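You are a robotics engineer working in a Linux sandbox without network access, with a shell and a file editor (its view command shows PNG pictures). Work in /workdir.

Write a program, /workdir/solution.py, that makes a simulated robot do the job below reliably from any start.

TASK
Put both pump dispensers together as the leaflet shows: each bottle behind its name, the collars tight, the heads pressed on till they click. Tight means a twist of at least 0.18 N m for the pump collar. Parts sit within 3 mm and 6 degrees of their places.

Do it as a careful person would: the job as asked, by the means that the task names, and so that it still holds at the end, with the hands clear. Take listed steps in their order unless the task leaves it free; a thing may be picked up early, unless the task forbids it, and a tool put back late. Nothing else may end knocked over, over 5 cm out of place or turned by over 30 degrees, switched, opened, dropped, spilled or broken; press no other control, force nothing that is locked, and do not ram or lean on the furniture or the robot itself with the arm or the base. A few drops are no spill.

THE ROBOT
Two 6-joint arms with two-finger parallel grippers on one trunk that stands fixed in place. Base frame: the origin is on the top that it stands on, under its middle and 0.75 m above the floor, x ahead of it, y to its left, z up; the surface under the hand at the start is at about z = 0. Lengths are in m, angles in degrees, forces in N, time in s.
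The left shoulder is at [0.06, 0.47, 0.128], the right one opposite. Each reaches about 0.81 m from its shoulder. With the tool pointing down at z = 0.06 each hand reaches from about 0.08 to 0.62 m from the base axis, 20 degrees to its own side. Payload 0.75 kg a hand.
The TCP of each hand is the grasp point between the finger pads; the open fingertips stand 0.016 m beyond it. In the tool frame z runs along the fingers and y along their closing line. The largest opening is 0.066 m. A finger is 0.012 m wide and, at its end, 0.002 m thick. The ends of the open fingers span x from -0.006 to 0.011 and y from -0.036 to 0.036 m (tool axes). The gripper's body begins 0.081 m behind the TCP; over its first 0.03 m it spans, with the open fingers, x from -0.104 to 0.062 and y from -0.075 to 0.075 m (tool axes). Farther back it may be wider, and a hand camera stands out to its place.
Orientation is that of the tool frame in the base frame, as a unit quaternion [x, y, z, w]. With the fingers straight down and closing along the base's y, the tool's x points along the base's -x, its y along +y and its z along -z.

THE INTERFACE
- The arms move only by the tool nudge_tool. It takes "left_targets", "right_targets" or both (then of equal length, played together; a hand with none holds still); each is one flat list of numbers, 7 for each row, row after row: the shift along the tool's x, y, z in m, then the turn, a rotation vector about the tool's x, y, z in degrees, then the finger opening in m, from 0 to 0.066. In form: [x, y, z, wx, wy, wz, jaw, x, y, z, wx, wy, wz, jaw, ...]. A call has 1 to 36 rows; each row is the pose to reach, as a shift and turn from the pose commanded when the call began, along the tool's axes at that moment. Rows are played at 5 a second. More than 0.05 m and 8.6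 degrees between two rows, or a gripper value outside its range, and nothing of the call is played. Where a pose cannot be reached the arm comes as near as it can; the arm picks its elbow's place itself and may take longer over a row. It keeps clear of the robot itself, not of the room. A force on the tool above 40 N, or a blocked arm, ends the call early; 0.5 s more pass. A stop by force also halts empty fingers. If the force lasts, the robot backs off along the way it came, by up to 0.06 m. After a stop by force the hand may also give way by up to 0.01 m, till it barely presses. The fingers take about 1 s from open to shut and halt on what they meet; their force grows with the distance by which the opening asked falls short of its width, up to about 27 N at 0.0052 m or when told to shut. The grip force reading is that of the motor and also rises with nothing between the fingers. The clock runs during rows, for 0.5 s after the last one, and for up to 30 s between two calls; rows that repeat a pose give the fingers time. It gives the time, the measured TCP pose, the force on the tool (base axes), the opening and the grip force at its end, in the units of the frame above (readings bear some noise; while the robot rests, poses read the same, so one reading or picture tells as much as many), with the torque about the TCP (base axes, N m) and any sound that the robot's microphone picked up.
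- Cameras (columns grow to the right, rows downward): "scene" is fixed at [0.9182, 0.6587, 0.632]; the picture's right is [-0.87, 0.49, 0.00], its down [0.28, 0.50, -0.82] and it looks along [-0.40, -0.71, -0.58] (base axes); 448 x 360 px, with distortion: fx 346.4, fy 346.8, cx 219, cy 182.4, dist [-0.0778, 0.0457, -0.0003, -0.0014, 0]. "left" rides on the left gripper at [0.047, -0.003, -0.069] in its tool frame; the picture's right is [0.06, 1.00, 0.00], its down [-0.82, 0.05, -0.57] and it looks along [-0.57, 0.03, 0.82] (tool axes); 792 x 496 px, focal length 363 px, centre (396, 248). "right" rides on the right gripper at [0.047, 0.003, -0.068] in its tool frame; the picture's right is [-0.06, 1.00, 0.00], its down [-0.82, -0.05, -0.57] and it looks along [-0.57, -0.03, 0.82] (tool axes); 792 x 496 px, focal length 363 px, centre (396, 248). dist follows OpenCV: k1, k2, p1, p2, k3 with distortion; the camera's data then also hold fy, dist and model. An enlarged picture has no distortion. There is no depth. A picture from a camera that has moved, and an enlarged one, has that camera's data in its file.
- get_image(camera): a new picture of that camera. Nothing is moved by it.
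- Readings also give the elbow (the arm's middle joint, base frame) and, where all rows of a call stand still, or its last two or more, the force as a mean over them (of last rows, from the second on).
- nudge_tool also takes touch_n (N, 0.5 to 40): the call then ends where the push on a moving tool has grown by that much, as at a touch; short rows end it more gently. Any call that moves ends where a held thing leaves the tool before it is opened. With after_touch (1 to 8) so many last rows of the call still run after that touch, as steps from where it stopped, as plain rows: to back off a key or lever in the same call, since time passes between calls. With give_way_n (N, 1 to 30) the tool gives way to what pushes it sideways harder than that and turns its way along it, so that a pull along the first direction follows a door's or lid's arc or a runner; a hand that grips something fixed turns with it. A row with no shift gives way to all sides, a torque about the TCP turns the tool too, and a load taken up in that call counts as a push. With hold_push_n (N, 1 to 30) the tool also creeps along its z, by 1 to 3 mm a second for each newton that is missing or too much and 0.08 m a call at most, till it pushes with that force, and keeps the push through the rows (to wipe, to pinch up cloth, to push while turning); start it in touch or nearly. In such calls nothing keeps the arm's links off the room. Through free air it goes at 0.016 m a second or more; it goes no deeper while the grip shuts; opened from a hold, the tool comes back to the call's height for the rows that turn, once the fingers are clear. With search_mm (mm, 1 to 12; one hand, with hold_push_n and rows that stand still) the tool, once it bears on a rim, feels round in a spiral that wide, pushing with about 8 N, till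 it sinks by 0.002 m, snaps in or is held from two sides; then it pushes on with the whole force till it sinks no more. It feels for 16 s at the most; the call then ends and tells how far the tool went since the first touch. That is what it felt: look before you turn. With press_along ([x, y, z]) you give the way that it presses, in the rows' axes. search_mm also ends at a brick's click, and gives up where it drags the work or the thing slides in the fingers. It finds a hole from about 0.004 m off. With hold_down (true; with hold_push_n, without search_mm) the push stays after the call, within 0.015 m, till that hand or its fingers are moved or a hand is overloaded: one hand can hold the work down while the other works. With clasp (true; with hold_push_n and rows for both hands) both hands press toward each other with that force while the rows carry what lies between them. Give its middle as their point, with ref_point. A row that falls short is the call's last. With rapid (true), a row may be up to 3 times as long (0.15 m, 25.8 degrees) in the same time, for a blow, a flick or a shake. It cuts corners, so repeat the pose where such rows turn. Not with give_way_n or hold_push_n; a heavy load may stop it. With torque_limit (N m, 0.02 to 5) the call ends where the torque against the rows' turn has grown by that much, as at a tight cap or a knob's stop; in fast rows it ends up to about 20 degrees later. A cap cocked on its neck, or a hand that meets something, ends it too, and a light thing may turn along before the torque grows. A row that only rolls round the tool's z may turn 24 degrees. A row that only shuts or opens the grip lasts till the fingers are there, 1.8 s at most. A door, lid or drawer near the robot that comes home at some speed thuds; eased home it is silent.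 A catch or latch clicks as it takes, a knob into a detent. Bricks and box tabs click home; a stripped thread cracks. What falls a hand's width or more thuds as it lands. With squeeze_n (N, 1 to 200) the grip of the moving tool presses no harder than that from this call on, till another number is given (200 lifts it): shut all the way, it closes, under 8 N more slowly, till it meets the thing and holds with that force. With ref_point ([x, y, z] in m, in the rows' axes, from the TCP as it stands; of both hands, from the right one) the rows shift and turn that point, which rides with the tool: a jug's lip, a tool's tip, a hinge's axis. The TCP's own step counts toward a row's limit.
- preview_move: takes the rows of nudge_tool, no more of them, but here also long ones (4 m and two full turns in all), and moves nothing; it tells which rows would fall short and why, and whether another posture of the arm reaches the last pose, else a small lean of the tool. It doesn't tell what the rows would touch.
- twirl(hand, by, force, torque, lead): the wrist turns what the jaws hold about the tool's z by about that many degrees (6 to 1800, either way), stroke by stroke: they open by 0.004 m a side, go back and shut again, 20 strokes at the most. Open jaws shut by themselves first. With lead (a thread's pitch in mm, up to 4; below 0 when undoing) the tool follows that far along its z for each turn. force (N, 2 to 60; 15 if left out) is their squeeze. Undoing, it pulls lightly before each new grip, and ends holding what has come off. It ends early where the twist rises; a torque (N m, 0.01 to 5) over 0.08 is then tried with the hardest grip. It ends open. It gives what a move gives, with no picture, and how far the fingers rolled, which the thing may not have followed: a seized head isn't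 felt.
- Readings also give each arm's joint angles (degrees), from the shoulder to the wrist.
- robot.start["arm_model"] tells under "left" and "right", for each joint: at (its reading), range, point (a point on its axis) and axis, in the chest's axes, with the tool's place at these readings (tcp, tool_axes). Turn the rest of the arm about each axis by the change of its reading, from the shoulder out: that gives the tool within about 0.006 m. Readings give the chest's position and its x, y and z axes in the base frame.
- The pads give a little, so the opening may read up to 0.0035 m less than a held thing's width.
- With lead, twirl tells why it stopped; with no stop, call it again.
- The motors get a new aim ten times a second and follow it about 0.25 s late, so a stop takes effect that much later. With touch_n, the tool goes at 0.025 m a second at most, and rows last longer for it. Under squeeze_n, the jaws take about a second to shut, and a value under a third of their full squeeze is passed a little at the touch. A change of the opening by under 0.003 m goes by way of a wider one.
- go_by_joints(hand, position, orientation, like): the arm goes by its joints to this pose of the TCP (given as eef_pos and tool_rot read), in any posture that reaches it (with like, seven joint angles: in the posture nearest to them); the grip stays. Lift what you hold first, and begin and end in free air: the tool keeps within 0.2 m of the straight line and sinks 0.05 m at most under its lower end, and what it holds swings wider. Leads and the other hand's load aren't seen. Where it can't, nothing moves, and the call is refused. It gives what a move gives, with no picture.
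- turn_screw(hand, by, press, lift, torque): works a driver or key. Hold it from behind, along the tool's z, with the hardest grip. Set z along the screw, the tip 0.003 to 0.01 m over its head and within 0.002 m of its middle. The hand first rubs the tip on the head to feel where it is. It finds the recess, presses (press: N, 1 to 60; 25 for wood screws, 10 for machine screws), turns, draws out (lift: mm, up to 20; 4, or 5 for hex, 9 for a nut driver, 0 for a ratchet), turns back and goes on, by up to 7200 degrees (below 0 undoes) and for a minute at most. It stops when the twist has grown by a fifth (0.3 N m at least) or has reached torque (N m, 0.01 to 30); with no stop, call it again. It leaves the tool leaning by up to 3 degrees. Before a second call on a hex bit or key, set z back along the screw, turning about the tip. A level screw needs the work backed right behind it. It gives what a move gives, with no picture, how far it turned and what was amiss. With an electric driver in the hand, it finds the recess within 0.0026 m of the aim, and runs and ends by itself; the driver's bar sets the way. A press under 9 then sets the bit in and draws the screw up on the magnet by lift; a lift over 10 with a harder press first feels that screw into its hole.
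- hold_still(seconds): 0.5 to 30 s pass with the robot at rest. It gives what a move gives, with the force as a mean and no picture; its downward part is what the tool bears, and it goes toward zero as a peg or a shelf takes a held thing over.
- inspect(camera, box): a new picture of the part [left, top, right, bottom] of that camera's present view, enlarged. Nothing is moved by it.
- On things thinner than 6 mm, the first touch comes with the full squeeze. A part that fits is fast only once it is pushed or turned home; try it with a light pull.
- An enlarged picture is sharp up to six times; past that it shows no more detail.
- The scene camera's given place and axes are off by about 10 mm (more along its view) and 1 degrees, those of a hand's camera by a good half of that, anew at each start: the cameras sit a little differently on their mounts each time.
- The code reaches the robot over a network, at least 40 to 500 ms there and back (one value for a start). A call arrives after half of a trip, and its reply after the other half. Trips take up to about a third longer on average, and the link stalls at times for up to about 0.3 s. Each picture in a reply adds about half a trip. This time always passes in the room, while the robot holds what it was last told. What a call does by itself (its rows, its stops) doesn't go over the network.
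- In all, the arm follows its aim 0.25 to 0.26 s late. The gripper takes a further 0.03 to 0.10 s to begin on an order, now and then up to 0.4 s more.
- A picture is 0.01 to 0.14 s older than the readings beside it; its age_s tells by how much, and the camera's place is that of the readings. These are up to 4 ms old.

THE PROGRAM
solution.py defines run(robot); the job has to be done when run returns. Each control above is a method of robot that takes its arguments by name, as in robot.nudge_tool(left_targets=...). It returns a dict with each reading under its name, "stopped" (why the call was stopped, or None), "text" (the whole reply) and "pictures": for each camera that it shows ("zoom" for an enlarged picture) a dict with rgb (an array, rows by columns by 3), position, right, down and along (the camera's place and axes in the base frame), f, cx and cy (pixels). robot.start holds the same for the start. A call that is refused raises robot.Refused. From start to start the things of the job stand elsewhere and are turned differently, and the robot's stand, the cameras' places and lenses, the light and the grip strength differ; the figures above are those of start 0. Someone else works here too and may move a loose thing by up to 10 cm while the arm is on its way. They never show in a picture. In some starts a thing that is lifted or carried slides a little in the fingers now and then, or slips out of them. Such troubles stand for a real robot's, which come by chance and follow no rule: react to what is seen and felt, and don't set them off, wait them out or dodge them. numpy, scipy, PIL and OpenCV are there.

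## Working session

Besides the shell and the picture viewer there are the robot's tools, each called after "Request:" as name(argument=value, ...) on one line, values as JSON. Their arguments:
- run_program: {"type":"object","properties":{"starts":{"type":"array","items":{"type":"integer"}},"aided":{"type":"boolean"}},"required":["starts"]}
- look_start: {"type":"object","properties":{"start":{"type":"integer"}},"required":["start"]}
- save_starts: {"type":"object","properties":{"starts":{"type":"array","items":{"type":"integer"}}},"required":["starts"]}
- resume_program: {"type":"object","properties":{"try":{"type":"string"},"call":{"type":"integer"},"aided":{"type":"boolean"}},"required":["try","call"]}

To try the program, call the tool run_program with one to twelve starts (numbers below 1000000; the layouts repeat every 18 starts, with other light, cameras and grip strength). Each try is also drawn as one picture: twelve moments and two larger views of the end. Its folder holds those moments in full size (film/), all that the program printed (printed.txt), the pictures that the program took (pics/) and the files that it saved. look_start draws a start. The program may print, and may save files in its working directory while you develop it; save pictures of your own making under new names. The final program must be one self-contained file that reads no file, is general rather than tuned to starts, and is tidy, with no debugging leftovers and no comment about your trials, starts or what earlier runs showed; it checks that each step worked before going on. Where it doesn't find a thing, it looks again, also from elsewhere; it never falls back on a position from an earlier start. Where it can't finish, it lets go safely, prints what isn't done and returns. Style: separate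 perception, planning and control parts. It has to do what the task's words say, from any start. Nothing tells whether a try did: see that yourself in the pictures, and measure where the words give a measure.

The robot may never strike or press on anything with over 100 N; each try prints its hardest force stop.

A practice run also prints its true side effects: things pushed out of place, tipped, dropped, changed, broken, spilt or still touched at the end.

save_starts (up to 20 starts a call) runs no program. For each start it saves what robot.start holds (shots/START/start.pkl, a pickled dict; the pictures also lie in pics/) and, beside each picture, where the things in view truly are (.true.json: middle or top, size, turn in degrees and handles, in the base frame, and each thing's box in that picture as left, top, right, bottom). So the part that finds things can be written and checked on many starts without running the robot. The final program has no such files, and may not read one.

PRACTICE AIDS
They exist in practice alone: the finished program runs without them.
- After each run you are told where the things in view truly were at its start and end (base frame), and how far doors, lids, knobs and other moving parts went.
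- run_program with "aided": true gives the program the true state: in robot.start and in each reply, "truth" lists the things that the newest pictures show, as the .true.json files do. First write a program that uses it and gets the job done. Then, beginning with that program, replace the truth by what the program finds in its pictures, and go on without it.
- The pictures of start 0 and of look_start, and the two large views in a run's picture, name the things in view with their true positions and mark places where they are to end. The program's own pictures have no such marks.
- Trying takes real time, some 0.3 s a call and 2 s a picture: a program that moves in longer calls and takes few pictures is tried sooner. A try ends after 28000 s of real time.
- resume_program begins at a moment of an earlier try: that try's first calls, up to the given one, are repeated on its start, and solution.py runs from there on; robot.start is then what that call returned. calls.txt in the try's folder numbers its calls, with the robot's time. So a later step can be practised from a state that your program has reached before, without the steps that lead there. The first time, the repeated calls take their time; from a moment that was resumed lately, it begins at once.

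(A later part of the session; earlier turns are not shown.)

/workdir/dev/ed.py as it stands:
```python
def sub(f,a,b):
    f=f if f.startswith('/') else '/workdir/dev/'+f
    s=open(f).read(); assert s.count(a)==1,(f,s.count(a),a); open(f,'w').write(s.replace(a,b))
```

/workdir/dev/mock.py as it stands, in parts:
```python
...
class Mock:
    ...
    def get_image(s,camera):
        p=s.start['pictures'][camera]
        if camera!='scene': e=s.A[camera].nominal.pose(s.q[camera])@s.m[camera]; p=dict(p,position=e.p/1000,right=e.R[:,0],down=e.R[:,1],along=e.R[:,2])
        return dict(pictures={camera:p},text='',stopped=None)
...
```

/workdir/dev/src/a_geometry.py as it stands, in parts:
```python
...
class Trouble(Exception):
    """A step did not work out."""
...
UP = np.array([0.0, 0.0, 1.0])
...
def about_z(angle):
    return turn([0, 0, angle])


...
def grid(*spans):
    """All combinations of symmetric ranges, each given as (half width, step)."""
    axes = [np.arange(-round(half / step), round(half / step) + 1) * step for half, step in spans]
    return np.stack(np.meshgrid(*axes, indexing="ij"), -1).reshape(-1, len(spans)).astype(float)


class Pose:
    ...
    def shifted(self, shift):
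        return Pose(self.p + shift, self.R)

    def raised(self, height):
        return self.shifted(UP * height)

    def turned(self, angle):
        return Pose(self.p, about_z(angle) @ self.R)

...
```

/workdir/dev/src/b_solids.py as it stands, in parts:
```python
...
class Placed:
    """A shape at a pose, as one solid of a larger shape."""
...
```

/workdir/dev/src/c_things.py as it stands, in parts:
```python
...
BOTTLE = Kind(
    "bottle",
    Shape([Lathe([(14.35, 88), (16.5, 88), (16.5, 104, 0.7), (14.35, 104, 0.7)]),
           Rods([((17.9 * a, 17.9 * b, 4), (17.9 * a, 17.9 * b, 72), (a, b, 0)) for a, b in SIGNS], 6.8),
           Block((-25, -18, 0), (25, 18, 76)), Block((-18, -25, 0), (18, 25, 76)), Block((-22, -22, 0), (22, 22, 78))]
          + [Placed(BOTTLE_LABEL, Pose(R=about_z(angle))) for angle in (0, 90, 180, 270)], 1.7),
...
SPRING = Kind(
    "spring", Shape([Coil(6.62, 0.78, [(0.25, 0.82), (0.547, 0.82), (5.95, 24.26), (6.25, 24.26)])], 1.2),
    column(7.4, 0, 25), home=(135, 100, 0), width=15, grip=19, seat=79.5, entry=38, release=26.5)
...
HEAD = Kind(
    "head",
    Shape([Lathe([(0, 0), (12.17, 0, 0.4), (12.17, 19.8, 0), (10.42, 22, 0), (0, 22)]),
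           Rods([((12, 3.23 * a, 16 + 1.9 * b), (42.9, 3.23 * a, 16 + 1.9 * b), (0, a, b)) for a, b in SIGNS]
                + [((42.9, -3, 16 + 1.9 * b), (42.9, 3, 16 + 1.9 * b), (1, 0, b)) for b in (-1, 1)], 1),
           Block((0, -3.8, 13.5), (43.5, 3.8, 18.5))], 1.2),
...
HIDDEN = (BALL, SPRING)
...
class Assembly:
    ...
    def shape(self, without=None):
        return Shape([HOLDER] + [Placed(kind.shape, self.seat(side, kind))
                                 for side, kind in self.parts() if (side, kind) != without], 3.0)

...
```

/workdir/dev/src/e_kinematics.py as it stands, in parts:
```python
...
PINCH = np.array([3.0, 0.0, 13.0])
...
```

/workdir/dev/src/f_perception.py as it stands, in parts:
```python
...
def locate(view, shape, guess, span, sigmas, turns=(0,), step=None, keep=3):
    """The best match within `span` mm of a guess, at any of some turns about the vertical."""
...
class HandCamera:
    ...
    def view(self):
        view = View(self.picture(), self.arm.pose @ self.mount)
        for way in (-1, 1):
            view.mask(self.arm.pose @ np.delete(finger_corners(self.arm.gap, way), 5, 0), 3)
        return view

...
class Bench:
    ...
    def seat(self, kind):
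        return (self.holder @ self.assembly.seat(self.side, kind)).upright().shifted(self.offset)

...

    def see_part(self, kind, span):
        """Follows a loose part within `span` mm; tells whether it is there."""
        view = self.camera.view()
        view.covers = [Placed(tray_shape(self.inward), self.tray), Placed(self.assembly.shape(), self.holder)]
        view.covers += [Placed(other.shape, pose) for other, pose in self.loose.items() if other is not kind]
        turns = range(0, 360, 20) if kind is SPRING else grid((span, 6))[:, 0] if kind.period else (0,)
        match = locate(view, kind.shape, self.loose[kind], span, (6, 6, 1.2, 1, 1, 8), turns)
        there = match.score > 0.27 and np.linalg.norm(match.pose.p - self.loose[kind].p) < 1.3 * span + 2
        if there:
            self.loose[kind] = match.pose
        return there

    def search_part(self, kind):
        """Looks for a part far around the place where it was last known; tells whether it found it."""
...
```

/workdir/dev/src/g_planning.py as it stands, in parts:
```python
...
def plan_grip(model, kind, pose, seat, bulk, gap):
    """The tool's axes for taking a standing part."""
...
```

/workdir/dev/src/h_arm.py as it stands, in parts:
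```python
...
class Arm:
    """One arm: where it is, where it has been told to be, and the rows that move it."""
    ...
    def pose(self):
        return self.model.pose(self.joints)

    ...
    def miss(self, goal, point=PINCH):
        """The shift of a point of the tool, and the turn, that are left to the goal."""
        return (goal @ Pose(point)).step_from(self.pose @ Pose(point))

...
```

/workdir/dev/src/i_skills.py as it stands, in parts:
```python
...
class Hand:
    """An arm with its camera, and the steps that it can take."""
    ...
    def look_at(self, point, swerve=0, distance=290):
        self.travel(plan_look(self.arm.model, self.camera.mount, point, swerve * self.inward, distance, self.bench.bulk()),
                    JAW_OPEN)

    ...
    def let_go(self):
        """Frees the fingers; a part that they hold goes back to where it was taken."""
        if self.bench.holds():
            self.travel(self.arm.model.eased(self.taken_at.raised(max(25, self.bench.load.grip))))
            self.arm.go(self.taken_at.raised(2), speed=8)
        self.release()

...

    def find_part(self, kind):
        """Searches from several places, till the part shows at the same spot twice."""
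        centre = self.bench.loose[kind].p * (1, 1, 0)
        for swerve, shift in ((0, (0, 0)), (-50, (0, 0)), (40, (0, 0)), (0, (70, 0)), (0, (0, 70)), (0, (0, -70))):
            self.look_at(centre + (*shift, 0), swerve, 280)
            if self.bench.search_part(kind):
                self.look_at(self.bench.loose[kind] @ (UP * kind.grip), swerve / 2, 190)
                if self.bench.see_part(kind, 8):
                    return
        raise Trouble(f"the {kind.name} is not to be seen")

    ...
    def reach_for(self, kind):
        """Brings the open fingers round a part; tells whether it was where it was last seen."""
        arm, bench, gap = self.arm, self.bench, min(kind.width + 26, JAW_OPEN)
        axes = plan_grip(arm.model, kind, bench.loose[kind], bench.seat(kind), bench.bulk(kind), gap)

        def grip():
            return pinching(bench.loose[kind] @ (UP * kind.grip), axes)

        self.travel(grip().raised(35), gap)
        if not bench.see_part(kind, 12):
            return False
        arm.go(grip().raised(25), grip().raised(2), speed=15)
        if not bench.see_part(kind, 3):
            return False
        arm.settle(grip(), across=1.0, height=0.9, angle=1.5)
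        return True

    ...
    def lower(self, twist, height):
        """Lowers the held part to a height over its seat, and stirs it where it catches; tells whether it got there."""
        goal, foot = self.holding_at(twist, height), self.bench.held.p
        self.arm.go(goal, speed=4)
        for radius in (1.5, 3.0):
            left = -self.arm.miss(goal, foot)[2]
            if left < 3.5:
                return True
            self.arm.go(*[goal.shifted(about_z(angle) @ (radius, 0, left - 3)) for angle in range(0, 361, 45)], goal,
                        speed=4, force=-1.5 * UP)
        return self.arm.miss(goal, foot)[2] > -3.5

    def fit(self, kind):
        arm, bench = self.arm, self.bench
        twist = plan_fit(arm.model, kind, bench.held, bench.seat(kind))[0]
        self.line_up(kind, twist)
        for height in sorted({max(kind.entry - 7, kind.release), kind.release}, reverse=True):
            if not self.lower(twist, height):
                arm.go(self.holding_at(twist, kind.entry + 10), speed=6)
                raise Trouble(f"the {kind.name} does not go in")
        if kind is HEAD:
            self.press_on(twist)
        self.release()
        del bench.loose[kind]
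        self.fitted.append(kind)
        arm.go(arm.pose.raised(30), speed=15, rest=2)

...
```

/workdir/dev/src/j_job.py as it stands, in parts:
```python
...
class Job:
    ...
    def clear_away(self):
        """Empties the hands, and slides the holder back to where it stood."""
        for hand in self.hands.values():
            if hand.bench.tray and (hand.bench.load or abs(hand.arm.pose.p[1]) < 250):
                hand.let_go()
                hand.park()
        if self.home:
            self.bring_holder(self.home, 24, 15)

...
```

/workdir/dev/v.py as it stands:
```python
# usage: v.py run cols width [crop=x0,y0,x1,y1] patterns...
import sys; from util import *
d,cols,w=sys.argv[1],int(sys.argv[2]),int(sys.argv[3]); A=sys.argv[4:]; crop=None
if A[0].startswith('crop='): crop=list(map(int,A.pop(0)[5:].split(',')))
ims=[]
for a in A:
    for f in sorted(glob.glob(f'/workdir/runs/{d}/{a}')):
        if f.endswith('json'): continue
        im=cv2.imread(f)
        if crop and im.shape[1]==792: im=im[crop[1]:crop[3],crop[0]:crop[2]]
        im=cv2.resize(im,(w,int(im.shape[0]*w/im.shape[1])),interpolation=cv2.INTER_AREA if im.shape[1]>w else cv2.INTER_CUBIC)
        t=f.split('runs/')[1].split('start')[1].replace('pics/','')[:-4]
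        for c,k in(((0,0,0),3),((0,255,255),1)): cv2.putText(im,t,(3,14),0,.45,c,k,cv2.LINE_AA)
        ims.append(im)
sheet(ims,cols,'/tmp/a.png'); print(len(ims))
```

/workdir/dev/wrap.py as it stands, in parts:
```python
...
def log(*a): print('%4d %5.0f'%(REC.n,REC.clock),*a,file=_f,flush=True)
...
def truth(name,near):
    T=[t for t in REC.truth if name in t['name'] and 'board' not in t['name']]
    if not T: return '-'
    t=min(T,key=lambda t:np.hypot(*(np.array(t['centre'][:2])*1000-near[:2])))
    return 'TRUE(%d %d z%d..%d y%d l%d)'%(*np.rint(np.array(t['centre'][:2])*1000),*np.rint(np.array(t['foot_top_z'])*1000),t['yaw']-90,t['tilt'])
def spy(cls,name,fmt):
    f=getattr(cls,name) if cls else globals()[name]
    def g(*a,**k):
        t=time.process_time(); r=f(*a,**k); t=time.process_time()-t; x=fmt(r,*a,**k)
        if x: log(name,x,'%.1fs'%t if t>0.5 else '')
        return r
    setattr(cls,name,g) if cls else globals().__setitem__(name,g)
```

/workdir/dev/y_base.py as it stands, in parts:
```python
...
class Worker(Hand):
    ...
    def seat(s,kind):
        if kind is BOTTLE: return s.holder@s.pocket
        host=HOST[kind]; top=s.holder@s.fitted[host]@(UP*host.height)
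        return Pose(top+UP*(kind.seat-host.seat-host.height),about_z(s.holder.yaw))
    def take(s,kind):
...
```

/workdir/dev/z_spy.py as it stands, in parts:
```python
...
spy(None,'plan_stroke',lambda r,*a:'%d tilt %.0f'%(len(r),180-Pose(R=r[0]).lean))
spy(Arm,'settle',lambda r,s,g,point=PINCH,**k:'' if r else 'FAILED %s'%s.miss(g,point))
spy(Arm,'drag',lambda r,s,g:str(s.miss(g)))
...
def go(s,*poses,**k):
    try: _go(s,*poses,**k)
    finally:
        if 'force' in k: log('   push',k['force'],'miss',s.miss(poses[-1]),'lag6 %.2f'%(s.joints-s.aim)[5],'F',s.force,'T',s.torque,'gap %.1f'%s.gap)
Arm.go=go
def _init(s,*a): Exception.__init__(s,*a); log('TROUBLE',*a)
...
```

```bash
cd /workdir; grep -hE "bottle \[|lower|TROUBLE" runs/015_start{3,5}/log.txt | cut -c1-150; grep -hE "bottle \[|lower|TROUBLE" runs/015_start14/log.txt | cut -c1-150 | head -16;  grep -hE "plan_slide|drag|name_contrast \(0|cpu" runs/015_start*/log.txt | cut -c1-170; cd dev; python3 v.py '015_start[12]*' 4 440 crop=200,0,600,400 'v00[4-7]*see_part*' 'v007[0-5]*held*' 'v00[89]*see_part*'
```

```text
  62   121 locate see_part bottle [457.1 -326.4 z7.6 y-2.7 l1.0] sc 0.80 n 242 TRUE(447 -327 z8..112 y-2 l0) 
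  64   124 locate see_part bottle [457.5 -326.5 z8.1 y-2.9 l0.4] sc 0.77 n 313 TRUE(447 -327 z8..112 y-2 l0) 
  69   133 see_held held bottle [442.8 -125.0 z48.6 y2.1 l0.4] sc 0.74 n 270 TRUE(432 -126 z49..154 y3 l0) at [ 2.62 -0.07 13.28] gap 31.6 
  71   136 see_held held bottle [454.3 -50.9 z41.2 y2.1 l0.2] sc 0.75 n 270 TRUE(443 -52 z42..147 y3 l1) at [ 2.63 -0.09 13.27] gap 31.6 
  74   141 lower 19 True [-0.27 -0.63 -1.13 -0.15  0.11 -0.32] 
  75   143 lower 0.5 True [-0.4  -0.8  -1.75 -0.19  0.    0.07] 
  78   147 match_fitted done bottle [454.0 -49.5 z10.5 y2.5 l1.0] sc 0.77 n 247 TRUE(443 -51 z12..116 y3 l0) 
  82   155 locate see_part bottle [448.7 368.0 z7.7 y5.7 l1.1] sc 0.68 n 139 TRUE(447 368 z8..112 y-1 l0) 
  84   157 locate see_part bottle [448.2 367.8 z8.1 y2.6 l1.0] sc 0.66 n 230 TRUE(447 368 z8..112 y-1 l0) 
  88   166 see_held held bottle [427.5 114.2 z47.6 y-1.3 l0.2] sc 0.75 n 185 TRUE(426 115 z48..152 y-1 l1) at [ 2.64  0.08 12.86] gap 31.3 
  90   170 see_held held bottle [439.2 41.2 z39.4 y2.3 l0.3] sc 0.74 n 184 TRUE(437 42 z39..144 y2 l1) at [ 2.67  0.11 12.79] gap 31.3 
  93   175 lower 19 True [ 0.49  1.32 -0.58  0.37  0.08  0.37] 
  94   177 lower 0.5 True [ 0.71  0.89 -0.46  0.22 -0.13  0.1 ] 
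  97   180 match_fitted done bottle [440.1 40.5 z11.6 y3.5 l1.4] sc 0.70 n 141 TRUE(439 40 z12..116 y3 l0) 
  66   120 locate see_part bottle [441.5 -338.1 z7.9 y0.5 l0.2] sc 0.68 n 188 TRUE(446 -340 z8..112 y1 l0) 
  68   122 locate see_part bottle [440.6 -338.6 z8.4 y0.2 l0.6] sc 0.74 n 283 TRUE(446 -340 z8..112 y1 l0) 
  73   131 see_held held bottle [427.1 -118.7 z50.2 y4.8 l0.4] sc 0.64 n 247 TRUE(432 -120 z51..155 y6 l1) at [ 2.68 -0.03 12.15] gap 31.3 
  75   134 see_held held bottle [439.6 -43.2 z41.5 y4.4 l0.5] sc 0.70 n 246 TRUE(444 -44 z42..147 y5 l1) at [ 2.68 -0.06 12.21] gap 31.3 
  81   142 lower 19 True [-0.41 -1.02 -0.87 -0.26  0.11 -0.2 ] 
  82   144 lower 0.5 True [-0.6  -0.96 -1.27 -0.27  0.09 -0.11] 
  85   147 match_fitted done bottle [437.8 -42.5 z10.6 y4.4 l1.5] sc 0.74 n 198 TRUE(443 -43 z12..116 y5 l0) 
  89   154 locate see_part bottle [434.9 285.6 z7.0 y15.2 l0.7] sc 0.64 n 181 TRUE(432 285 z8..112 y15 l0) 0.6s
  91   156 locate see_part bottle [435.0 285.6 z7.6 y15.6 l0.6] sc 0.74 n 250 TRUE(432 285 z8..112 y15 l0) 
  95   164 see_held held bottle [428.8 122.6 z49.1 y5.2 l0.2] sc 0.77 n 204 TRUE(425 123 z49..153 y5 l1) at [ 2.66  0.01 12.57] gap 31.3 
  97   167 see_held held bottle [436.4 50.0 z38.0 y5.2 l0.8] sc 0.78 n 203 TRUE(433 50 z38..142 y5 l0) at [ 2.72  0.02 12.47] gap 31.3 
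 100   172 lower 19 True [ 0.77  0.48  0.16  0.18 -0.14  0.04] 
 101   173 lower 0.5 True [ 0.99  0.58  0.22  0.24 -0.19 -0.01] 
 104   176 match_fitted done bottle [437.6 47.5 z11.6 y4.9 l0.8] sc 0.67 n 199 TRUE(434 47 z12..116 y5 l0) 
  66   139 locate see_part bottle [451.4 -334.6 z8.3 y-2.1 l0.3] sc 0.75 n 201 TRUE(443 -334 z8..112 y-3 l0) 
  68   142 locate see_part bottle [451.9 -334.5 z7.9 y-2.8 l0.5] sc 0.80 n 291 TRUE(443 -334 z8..112 y-3 l0) 
  74   154 see_held held bottle [427.4 -122.3 z49.2 y1.6 l0.5] sc 0.75 n 245 TRUE(419 -122 z49..153 y2 l0) at [ 3.4  -0.03 12.69] gap 31.7 
  76   157 see_held held bottle [438.3 -48.9 z43.1 y1.7 l0.2] sc 0.76 n 245 TRUE(430 -48 z43..147 y2 l1) at [ 3.41 -0.06 12.67] gap 31.7 
  78   162 lower 19 True [ 1.45  0.05  0.22  0.05 -0.22  0.1 ] 
  79   164 lower 0.5 True [ 0.3  -1.27 -1.42 -0.01 -0.09 -0.35] 
  82   167 match_fitted done bottle [439.2 -47.6 z11.7 y1.7 l1.4] sc 0.75 n 193 TRUE(432 -47 z12..116 y2 l0) 
  86   176 locate see_part bottle [441.9 357.6 z7.5 y-21.7 l0.9] sc 0.65 n 133 TRUE(444 357 z8..112 y-10 l0) 
  88   178 locate see_part bottle [441.2 357.1 z7.8 y-21.5 l0.9] sc 0.71 n 138 TRUE(444 357 z8..112 y-10 l0) 
  92   188 see_held held bottle [416.3 116.6 z47.1 y-88.1 l1.0] sc 0.75 n 101 TRUE(418 118 z47..152 y-77 l1) at [ 2.03 -0.03 12.52] gap 31.7 
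  94   192 see_held held bottle [426.6 43.5 z40.3 y-87.5 l0.3] sc 0.70 n 112 TRUE(428 45 z40..145 y-77 l0) at [ 2.1  -0.06 12.47] gap 31.7 
 105   212 lower 19 False [-1.88  2.18 -6.82  0.7   0.35 -0.09] 
 106   214 TROUBLE the bottle does not go in
 110   223 see_held held bottle [415.5 118.9 z47.7 y-85.7 l0.6] sc 0.65 n 109 TRUE(417 120 z48..152 y-78 l1) at [ 2.3  -0.06 12.19] gap 31.7 
 112   227 see_held held bottle [429.6 41.5 z38.8 y-90.0 l0.8] sc 0.75 n 102 TRUE(431 41 z38..142 y-83 l0) at [ 2.87  0.06 11.31] gap 31.7 
 120   244 lower 19 False [-2.33  2.38 -8.46  0.69  0.65  0.  ] 
  41    85 plan_slide right [-29.1 -45.8  29. ] tilt 50 w 7 share 1.0 from (626.8 -62.7 0.0 y-10.2 l0.0) to (445.0 -5.0 0.0 y0.0 l0.0) 
  50   106 drag [ 5.12 -3.03  0.02  0.26  0.86 -1.29] 
  64   136 name_contrast (0, array([-15.64,   7.16,   8.48], dtype=float32)) 
 186   388 plan_slide right [  0.  -45.8  64. ] tilt 54 w 50 share 1.0 from (438.3 -1.7 0.0 y1.8 l0.0) to (626.8 -62.7 0.0 y-10.2 l0.0) 
 191   403 drag [-2.09  0.96 -0.18  0.41  0.52  0.32] 
 197   414 cpu 34.968421925
  41    68 plan_slide left [29.1 45.8 29. ] tilt 38 w 7 share 1.0 from (552.4 -20.2 0.0 y32.8 l0.0) to (445.0 -5.0 0.0 y0.0 l0.0) 
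  50    83 drag [ 2.92  4.14 -1.24  0.17  0.42  0.52] 
  64   106 name_contrast (0, array([-11.06,   5.46,   5.6 ], dtype=float32)) 
 151   250 plan_slide left [29.1 45.8 29. ] tilt 32 w 7 share 1.0 from (444.5 -11.4 0.0 y2.9 l0.0) to (552.4 -20.2 0.0 y32.8 l0.0) 
 160   265 drag [-7.69 -7.84  0.03  0.08  0.01 -1.08] 
 166   272 cpu 32.846496195
  41    79 plan_slide left [-29.1  45.8  29. ] tilt 50 w 7 share 1.0 from (629.6 -4.3 0.0 y17.7 l0.0) to (445.0 -5.0 0.0 y0.0 l0.0) 
  46    92 drag [ 4.24  1.3  -1.18  0.05 -0.83  0.1 ] 
  60   118 name_contrast (0, array([-14.9 ,   7.64,   7.26], dtype=float32)) 
  99   186 plan_slide left [ 0.  45.8 64. ] tilt 54 w 50 share 1.0 from (441.6 -5.7 0.0 y2.6 l0.0) to (629.6 -4.3 0.0 y17.7 l0.0) 
 108   206 drag [-6.68 -7.34  0.48  0.16  0.27 -0.79] 
 114   216 cpu 29.053528812
  41    74 plan_slide right [-29.1 -45.8  29. ] tilt 50 w 7 share 1.0 from (440.0 -20.5 0.0 y37.9 l0.0) to (445.0 -5.0 0.0 y0.0 l0.0) 
  50    92 drag [ 5.71 -4.83 -1.45  0.17  0.33 -0.85] 
  64   117 name_contrast (0, array([-14.3 ,   6.72,   7.59], dtype=float32)) 
 106   181 plan_slide right [  0.  -45.8  64. ] tilt 61 w 50 share 0.9 from (434.6 1.8 0.0 y4.4 l0.0) to (440.0 -20.5 0.0 y37.9 l0.0) 
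 116   200 drag [-9.65 11.02  0.46  0.57  0.4   1.24] 
 122   210 cpu 30.51136613
10
```

View /tmp/a.png

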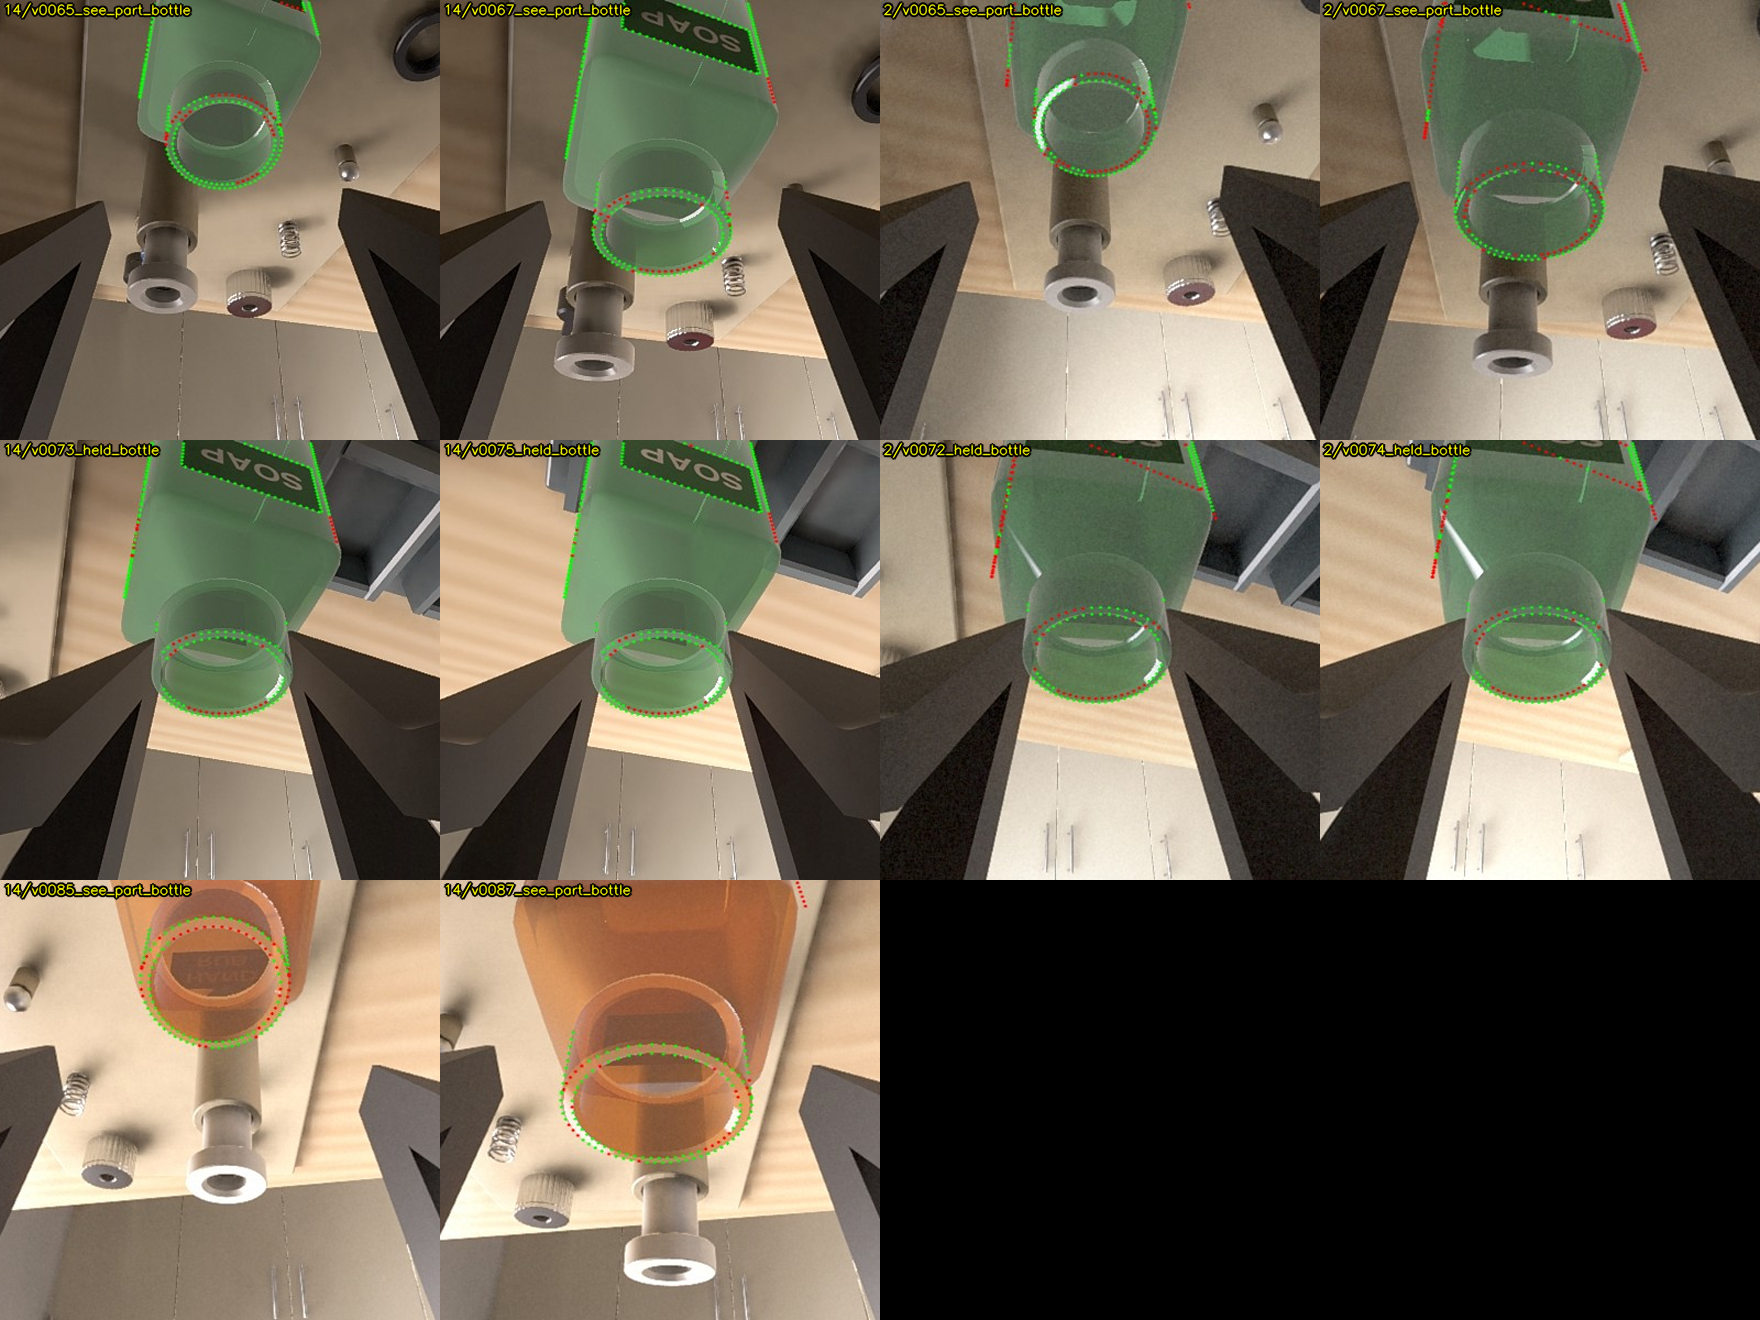

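```bash
cd /workdir/dev; python3 - <<'E'
from ed import sub
F='src/f_perception.py'
sub(F,'''    def see_part(self, kind, span):
        """Follows a loose part within `span` mm; tells whether it is there."""''','''    def see_part(self, kind, span, angle):
        """Follows a loose part within `span` mm and an angle; tells whether it is there."""''')
sub(F,'''grid((span, 6))[:, 0] if kind.period else (0,)
        match = locate(view, kind.shape, self.loose[kind], span, (6, 6, 1.2, 1, 1, 8), turns)''','''grid((angle, 4))[:, 0] if kind.period else (0,)
        match = locate(view, kind.shape, self.loose[kind], span, (6, 6, 1.2, 1, 1, 8 if len(turns) > 1 else 2), turns)''')
F='src/i_skills.py'
sub(F,'''            if self.bench.search_part(kind):
                self.look_at(self.bench.loose[kind] @ (UP * kind.grip), swerve / 2, 190)
                if self.bench.see_part(kind, 8):
                    return
''','''            if self.bench.search_part(kind) and self.size_up_part(kind, swerve / 2):
                return
''')
sub(F,'''    def find_part(self''','''    def size_up_part(self, kind, swerve=0):
        """Looks at a part from where all of it shows; tells whether it is where it was last seen."""
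        self.look_at(self.bench.loose[kind] @ (UP * kind.height / 2), swerve, 200)
        return self.bench.see_part(kind, 10, 12)

    def find_part(self''')
sub(F,'''        axes = plan_grip(arm''','''        if kind is BOTTLE and not self.size_up_part(kind):
            return False
        axes = plan_grip(arm''')
sub(F,'see_part(kind, 12):','see_part(kind, 12, 12 * (kind is HEAD)):')
sub(F,'see_part(kind, 3):','see_part(kind, 3, 0):')
sub(F,'''            self.arm.go(*[goal.shifted(about_z(angle) @ (radius, 0, left - 3)) for angle in range(0, 361, 45)], goal,
                        speed=4, force=-1.5 * UP)''','''            circle = [about_z(angle) @ (radius, 0, left - 3) for angle in range(0, 361, 45)]
            self.arm.go(*[goal.shifted(shift).turned(2 * shift[1]) for shift in circle], goal, speed=4, force=-1.5 * UP)''')
sub(F,'''                raise Trouble(f"the {kind.name} does not go in")''','''                if kind is BOTTLE:
                    self.let_go()
                raise Trouble(f"the {kind.name} does not go in")''')
sub('src/j_job.py','self.home, 24, 15','self.home, 22, 10')
sub('z_spy.py','''spy(Arm,'settle',lambda r,s,g,point=PINCH,**k:'' if r else 'FAILED %s'%s.miss(g,point))''','''_settle=Arm.settle
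def settle(s,g,point=PINCH,**k):
    n=REC.n; r=_settle(s,g,point,**k); log('settle',sys._getframe(1).f_code.co_name,REC.n-n,'' if r else 'FAILED',s.miss(g,point)); return r
Arm.settle=settle
_fit=Hand.fit
def fit(s,kind):
    _fit(s,kind)
    if kind in HIDDEN:
        v=s.camera.view(); v.covers=[Placed(s.assembly.shape(),s.bench.holder)]
        for h in (0,kind.release): locate(v,kind.shape,s.bench.seat(kind).raised(h),2 if h==0 else 12,(2,2,3,2,2,8),range(0,360,30) if kind is SPRING else (0,))
Hand.fit=fit
def state(s,tag):
    REC.get_image(camera=s.side); p=s.pose.p
    log('   ',tag,*[k+truth(k,p)[4:] for k in('collar','piston','head','bottle','holder')])''')
sub('z_spy.py','''Arm.go=go''','''        if 'torque_limit' in k and REC.last['stopped'] or sys._getframe(1).f_code.co_name=='press_on': state(s,'state')
Arm.go=go''')
E
./mk.sh z_spy.py; X=560 python3 mock.py 0 | tail -3 | cut -c1-200; grep -c Traceback /tmp/mock/log.txt
```

```text
 508   632 clear_away END ['right head', 'left head'] 
 508   632 cpu 18.562407058

0
```

Request:
run_program(starts=[0,1,2,7,9,14], aided=true)

```text
start 0: the program ran to its end; ended at 862 s after 479 calls; force stops 0; side effects: none; picture: runs/016_start0/film.png
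truly, at the start (base frame, m): dispenser holder middle [0.451, 0.005, 0.019], turned 75.0 degrees; soap bottle middle [0.45, -0.352, 0.06], turned 92.0 degrees; neck seal middle [0.437, -0.252, 0.013], turned -88.0 degrees; pump barrel middle [0.535, -0.349, 0.062], turned -88.0 degrees; valve ball middle [0.507, -0.25, 0.027], turned -88.0 degrees; pump spring middle [0.582, -0.247, 0.021], turned -88.0 degrees; pump piston middle [0.605, -0.347, 0.03], turned -88.0 degrees; hand rub bottle middle [0.415, 0.294, 0.06], turned 96.0 degrees; neck seal middle [0.416, 0.194, 0.013], turned -84.0 degrees; pump barrel middle [0.499, 0.304, 0.062], turned -84.0 degrees; valve ball middle [0.485, 0.202, 0.027], turned -84.0 degrees; pump spring middle [0.56, 0.21, 0.021], turned -84.0 degrees; pump piston middle [0.569, 0.312, 0.03], turned -84.0 degrees; pump collar middle [0.664, -0.245, 0.022], turned -88.0 degrees; pump head middle [0.679, -0.344, 0.019], turned 92.0 degrees; pump collar middle [0.641, 0.219, 0.022], turned -84.0 degrees
truly, at the end (base frame, m): dispenser holder middle [0.45, 0.006, 0.019], turned 75.0 degrees; soap bottle middle [0.439, -0.039, 0.064], turned 75.0 degrees; pump piston middle [0.439, -0.039, 0.139], turned -28.0 degrees; hand rub bottle middle [0.463, 0.05, 0.064], turned 74.0 degrees; neck seal middle [0.462, 0.051, 0.115], turned -105.0 degrees; pump barrel middle [0.463, 0.051, 0.076], turned -134.0 degrees; pump piston middle [0.461, 0.05, 0.139], turned -52.0 degrees; pump collar middle [0.439, -0.039, 0.127], turned -167.0 degrees; pump head middle [0.679, -0.344, 0.019], turned 92.0 degrees; pump collar middle [0.641, 0.219, 0.022], turned -84.0 degrees; pump head middle [0.641, 0.32, 0.019], turned 96.0 degrees; hand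 rub pump board middle [0.524, 0.257, 0.042], turned 96.0 degrees; soap pump board middle [0.554, -0.298, 0.042], turned 92.0 degrees; napkin middle [0.383, -0.464, 0.02], its own corners [[0.359, -0.443, 0.001], [0.495, -0.436, 0.02], [0.465, -0.482, 0.064], [0.242, -0.484, 0.006]], 21% lying open; checked towel middle [0.346, 0.5, 0.023], its own corners [[0.341, 0.494, 0.001], [0.275, 0.428, 0.006], [0.381, 0.494, 0.03], [0.477, 0.477, 0.001]], 20% lying open; dispenser leaflet middle [0.214, 0.009, 0.133], turned 97.0 degrees
Cannot finish: the holder has moved. Not done: right head, left collar, left head, tightening the right collar, tightening the left collar.

start 1: the program ran to its end; ended at 784 s after 443 calls; force stops 0; side effects: none; picture: runs/016_start1/film.png
truly, at the start (base frame, m): dispenser holder middle [0.43, 0.028, 0.019], turned 115.0 degrees; soap bottle middle [0.435, -0.316, 0.06], turned 86.0 degrees; neck seal middle [0.432, -0.216, 0.013], turned -94.0 degrees; pump barrel middle [0.52, -0.322, 0.062], turned -94.0 degrees; pump spring middle [0.577, -0.226, 0.021], turned -94.0 degrees; pump piston middle [0.59, -0.327, 0.03], turned -94.0 degrees; hand rub bottle middle [0.447, 0.366, 0.06], turned 92.0 degrees; neck seal middle [0.44, 0.266, 0.013], turned -88.0 degrees; pump barrel middle [0.532, 0.369, 0.062], turned -88.0 degrees; pump piston middle [0.602, 0.371, 0.03], turned -88.0 degrees; pump collar middle [0.659, -0.232, 0.022], turned -94.0 degrees; pump head middle [0.663, -0.332, 0.019], turned 86.0 degrees; pump collar middle [0.667, 0.273, 0.022], turned -88.0 degrees; pump head middle [0.676, 0.373, 0.019], turned 92.0 degrees; dispenser leaflet middle [0.189, -0.069, 0.133], turned 83.0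 degrees; checked towel middle [0.346, 0.5, 0.023], its own corners [[0.341, 0.494, 0.001], [0.275, 0.428, 0.006], [0.381, 0.494, 0.03], [0.477, 0.477, 0.001]], 20% lying open
truly, at the end (base frame, m): dispenser holder middle [0.434, 0.021, 0.019], turned 108.0 degrees; soap bottle middle [0.448, -0.023, 0.064], turned 108.0 degrees; neck seal middle [0.448, -0.023, 0.115], turned -74.0 degrees; pump barrel middle [0.448, -0.023, 0.076], turned -43.0 degrees; pump piston middle [0.447, -0.024, 0.139], turned -60.0 degrees; hand rub bottle middle [0.421, 0.065, 0.064], turned 108.0 degrees; neck seal middle [0.421, 0.064, 0.115], turned -104.0 degrees; pump barrel middle [0.421, 0.064, 0.076], turned -110.0 degrees; pump piston middle [0.42, 0.064, 0.139], turned -153.0 degrees; pump collar middle [0.448, -0.023, 0.128], turned -53.0 degrees; pump head middle [0.663, -0.332, 0.019], turned 86.0 degrees; pump collar middle [0.667, 0.273, 0.022], turned -88.0 degrees; pump head middle [0.676, 0.373, 0.019], turned 92.0 degrees; hand rub pump board middle [0.554, 0.319, 0.042], turned 92.0 degrees; soap pump board middle [0.543, -0.274, 0.042], turned 86.0 degrees; napkin middle [0.383, -0.464, 0.02], its own corners [[0.359, -0.443, 0.001], [0.495, -0.436, 0.02], [0.465, -0.482, 0.064], [0.242, -0.484, 0.006]], 21% lying open
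Cannot finish: the holder has moved. Not done: right head, left collar, left head, tightening the right collar, tightening the left collar.

start 2: the program ran to its end; ended at 701 s after 406 calls; force stops 0; side effects: none; picture: runs/016_start2/film.png
truly, at the start (base frame, m): dispenser holder middle [0.558, -0.02, 0.019], turned 123.0 degrees; soap bottle middle [0.453, -0.347, 0.06], turned 100.0 degrees; neck seal middle [0.425, -0.25, 0.013], turned -80.0 degrees; pump barrel middle [0.536, -0.332, 0.062], turned -80.0 degrees; valve ball middle [0.494, -0.238, 0.027], turned -80.0 degrees; pump spring middle [0.568, -0.225, 0.021], turned -80.0 degrees; pump piston middle [0.605, -0.32, 0.03], turned -80.0 degrees; hand rub bottle middle [0.442, 0.315, 0.06], turned 93.0 degrees; neck seal middle [0.438, 0.215, 0.013], turned -87.0 degrees; pump barrel middle [0.527, 0.32, 0.062], turned -87.0 degrees; pump spring middle [0.583, 0.223, 0.021], turned -87.0 degrees; pump piston middle [0.597, 0.324, 0.03], turned -87.0 degrees; pump collar middle [0.649, -0.211, 0.022], turned -80.0 degrees; pump head middle [0.678, -0.307, 0.019], turned 100.0 degrees; pump collar middle [0.665, 0.228, 0.022], turned -87.0 degrees; pump head middle [0.671, 0.329, 0.019], turned 93.0 degrees
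truly, at the end (base frame, m): dispenser holder middle [0.539, -0.023, 0.019], turned 120.0 degrees; soap bottle middle [0.561, -0.063, 0.064], turned 120.0 degrees; neck seal middle [0.561, -0.062, 0.115], turned -86.0 degrees; pump barrel middle [0.561, -0.062, 0.076], turned -34.0 degrees; pump piston middle [0.56, -0.063, 0.139], turned -65.0 degrees; hand rub bottle middle [0.516, 0.016, 0.064], turned 121.0 degrees; neck seal middle [0.517, 0.016, 0.115], turned -89.0 degrees; pump barrel middle [0.517, 0.015, 0.076], turned -105.0 degrees; pump piston middle [0.517, 0.015, 0.139], turned -91.0 degrees; pump collar middle [0.649, -0.211, 0.022], turned -81.0 degrees; pump head middle [0.678, -0.307, 0.019], turned 100.0 degrees; pump collar middle [0.664, 0.228, 0.022], turned -87.0 degrees; pump head middle [0.67, 0.329, 0.019], turned 93.0 degrees; soap pump board middle [0.547, -0.28, 0.042], turned 100.0 degrees; hand rub pump board middle [0.55, 0.272, 0.042], turned 93.0 degrees; napkin middle [0.383, -0.464, 0.02], its own corners [[0.359, -0.443, 0.001], [0.495, -0.436, 0.02], [0.465, -0.482, 0.064], [0.242, -0.484, 0.006]], 21% lying open
Cannot finish: the holder has moved. Not done: right collar, right head, left collar, left head, tightening the right collar, tightening the left collar.

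start 7: the program ran to its end; ended at 1119 s after 533 calls; force stops 0; side effects: none; picture: runs/016_start7/film.png
truly, at the start (base frame, m): dispenser holder middle [0.493, 0.004, 0.019], turned 77.0 degrees; soap bottle middle [0.442, -0.321, 0.06], turned 89.0 degrees; neck seal middle [0.433, -0.221, 0.013], turned -91.0 degrees; pump barrel middle [0.527, -0.322, 0.062], turned -91.0 degrees; valve ball middle [0.503, -0.222, 0.027], turned -91.0 degrees; pump spring middle [0.578, -0.223, 0.021], turned -91.0 degrees; pump piston middle [0.597, -0.323, 0.03], turned -91.0 degrees; hand rub bottle middle [0.465, 0.375, 0.06], turned 90.0 degrees; neck seal middle [0.456, 0.275, 0.013], turned -90.0 degrees; pump barrel middle [0.55, 0.375, 0.062], turned -90.0 degrees; pump spring middle [0.601, 0.276, 0.021], turned -90.0 degrees; pump piston middle [0.62, 0.376, 0.03], turned -90.0 degrees; pump collar middle [0.66, -0.224, 0.022], turned -91.0 degrees; pump head middle [0.67, -0.324, 0.019], turned 89.0 degrees; pump collar middle [0.683, 0.276, 0.022], turned -90.0 degrees; pump head middle [0.694, 0.376, 0.019], turned 90.0 degrees
truly, at the end (base frame, m): dispenser holder middle [0.489, 0.003, 0.019], turned 79.0 degrees; soap bottle middle [0.48, -0.042, 0.064], turned 78.0 degrees; pump piston middle [0.48, -0.042, 0.139], turned -80.0 degrees; hand rub bottle middle [0.496, 0.048, 0.064], turned 80.0 degrees; pump piston middle [0.496, 0.048, 0.139], turned 172.0 degrees; pump collar middle [0.48, -0.042, 0.119], turned -79.0 degrees; pump head middle [0.67, -0.324, 0.019], turned 89.0 degrees; pump collar middle [0.496, 0.048, 0.128], turned -123.0 degrees; pump head middle [0.693, 0.377, 0.019], turned 90.0 degrees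; soap pump board middle [0.547, -0.272, 0.042], turned 89.0 degrees; hand rub pump board middle [0.57, 0.326, 0.042], turned 90.0 degrees; napkin middle [0.383, -0.464, 0.02], its own corners [[0.359, -0.443, 0.001], [0.495, -0.436, 0.02], [0.465, -0.482, 0.064], [0.242, -0.484, 0.006]], 21% lying open; checked towel middle [0.346, 0.5, 0.023], its own corners [[0.341, 0.494, 0.001], [0.275, 0.428, 0.006], [0.381, 0.494, 0.03], [0.477, 0.477, 0.001]], 20% lying open; dispenser leaflet middle [0.207, -0.021, 0.133], turned 78.0 degrees
Cannot finish: the holder has moved. Not done: right head, left head, tightening the left collar.

start 9: the program ran to its end; ended at 1219 s after 522 calls; force stops 0; side effects: none; picture: runs/016_start9/film.png
truly, at the start (base frame, m): dispenser holder middle [0.427, -0.011, 0.019], turned 64.0 degrees; soap bottle middle [0.458, -0.34, 0.06], turned 94.0 degrees; neck seal middle [0.442, -0.24, 0.013], turned -86.0 degrees; pump barrel middle [0.543, -0.334, 0.062], turned -86.0 degrees; valve ball middle [0.512, -0.236, 0.027], turned -86.0 degrees; pump spring middle [0.586, -0.231, 0.021], turned -86.0 degrees; pump piston middle [0.613, -0.33, 0.03], turned -86.0 degrees; hand rub bottle middle [0.443, 0.291, 0.06], turned 99.0 degrees; neck seal middle [0.45, 0.191, 0.013], turned -81.0 degrees; pump barrel middle [0.527, 0.305, 0.062], turned -80.0 degrees; valve ball middle [0.519, 0.202, 0.027], turned -81.0 degrees; pump spring middle [0.593, 0.215, 0.021], turned -81.0 degrees; pump piston middle [0.596, 0.317, 0.03], turned -81.0 degrees; pump collar middle [0.668, -0.226, 0.022], turned -86.0 degrees; pump head middle [0.686, -0.325, 0.019], turned 94.0 degrees; pump collar middle [0.674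, 0.228, 0.022], turned -81.0 degrees
truly, at the end (base frame, m): dispenser holder middle [0.435, -0.008, 0.019], turned 70.0 degrees; soap bottle middle [0.42, -0.052, 0.064], turned 71.0 degrees; pump piston middle [0.42, -0.051, 0.139], turned -19.0 degrees; hand rub bottle middle [0.449, 0.035, 0.064], turned 70.0 degrees; neck seal middle [0.45, 0.035, 0.115], turned -113.0 degrees; pump barrel middle [0.45, 0.035, 0.076], turned -122.0 degrees; pump piston middle [0.451, 0.034, 0.139], turned -125.0 degrees; pump collar middle [0.42, -0.052, 0.128], turned -70.0 degrees; pump head middle [0.686, -0.325, 0.019], turned 94.0 degrees; pump collar middle [0.674, 0.228, 0.022], turned -81.0 degrees; pump head middle [0.669, 0.329, 0.019], turned 99.0 degrees; soap pump board middle [0.56, -0.283, 0.042], turned 94.0 degrees; hand rub pump board middle [0.555, 0.259, 0.042], turned 99.0 degrees; napkin middle [0.383, -0.464, 0.02], its own corners [[0.359, -0.443, 0.001], [0.495, -0.436, 0.02], [0.465, -0.482, 0.064], [0.242, -0.484, 0.006]], 21% lying open; checked towel middle [0.346, 0.5, 0.023], its own corners [[0.341, 0.494, 0.001], [0.275, 0.428, 0.006], [0.381, 0.494, 0.03], [0.477, 0.477, 0.001]], 20% lying open; dispenser leaflet middle [0.189, -0.07, 0.133], turned 93.0 degrees
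Cannot finish: the holder has moved. Not done: right head, left collar, left head, tightening the right collar, tightening the left collar.

start 14: the program ran to its end; ended at 973 s after 456 calls; force stops 0; side effects: none; picture: runs/016_start14/film.png
truly, at the start (base frame, m): dispenser holder middle [0.619, -0.062, 0.019], turned 80.0 degrees; soap bottle middle [0.443, -0.334, 0.06], turned 87.0 degrees; neck seal middle [0.438, -0.234, 0.013], turned -93.0 degrees; pump barrel middle [0.528, -0.338, 0.062], turned -93.0 degrees; valve ball middle [0.508, -0.237, 0.027], turned -93.0 degrees; pump spring middle [0.583, -0.241, 0.021], turned -93.0 degrees; pump piston middle [0.598, -0.341, 0.03], turned -93.0 degrees; hand rub bottle middle [0.444, 0.357, 0.06], turned 80.0 degrees; neck seal middle [0.417, 0.261, 0.013], turned -100.0 degrees; pump barrel middle [0.527, 0.343, 0.062], turned -100.0 degrees; valve ball middle [0.486, 0.249, 0.027], turned -100.0 degrees; pump spring middle [0.56, 0.236, 0.021], turned -100.0 degrees; pump piston middle [0.596, 0.331, 0.03], turned -100.0 degrees; pump collar middle [0.665, -0.245, 0.022], turned -93.0 degrees; pump head middle [0.672, -0.345, 0.019], turned 87.0 degrees; pump collar middle [0.641, 0.222, 0.022], turned -100.0 degrees
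truly, at the end (base frame, m): dispenser holder middle [0.613, -0.058, 0.019], turned 85.0 degrees; soap bottle middle [0.609, -0.104, 0.064], turned 85.0 degrees; neck seal middle [0.609, -0.104, 0.115], turned -84.0 degrees; pump piston middle [0.61, -0.103, 0.139], turned -83.0 degrees; hand rub bottle middle [0.616, -0.012, 0.064], turned 85.0 degrees; neck seal middle [0.615, -0.013, 0.115], turned -124.0 degrees; pump barrel middle [0.615, -0.013, 0.076], turned -133.0 degrees; pump piston middle [0.617, -0.014, 0.139], turned -101.0 degrees; pump collar middle [0.609, -0.104, 0.128], turned -64.0 degrees; pump head middle [0.671, -0.345, 0.019], turned 87.0 degrees; pump collar middle [0.641, 0.222, 0.022], turned -100.0 degrees; pump head middle [0.669, 0.319, 0.019], turned 80.0 degrees; hand rub pump board middle [0.539, 0.29, 0.042], turned 80.0 degrees; soap pump board middle [0.55, -0.289, 0.042], turned 87.0 degrees; napkin middle [0.383, -0.464, 0.02], its own corners [[0.359, -0.443, 0.001], [0.495, -0.436, 0.02], [0.465, -0.482, 0.064], [0.242, -0.484, 0.006]], 21% lying open; checked towel middle [0.346, 0.5, 0.023], its own corners [[0.341, 0.494, 0.001], [0.275, 0.428, 0.006], [0.381, 0.494, 0.03], [0.477, 0.477, 0.001]], 20% lying open
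Cannot finish: the holder has moved. Not done: right head, left collar, left head, tightening the right collar, tightening the left collar.
```

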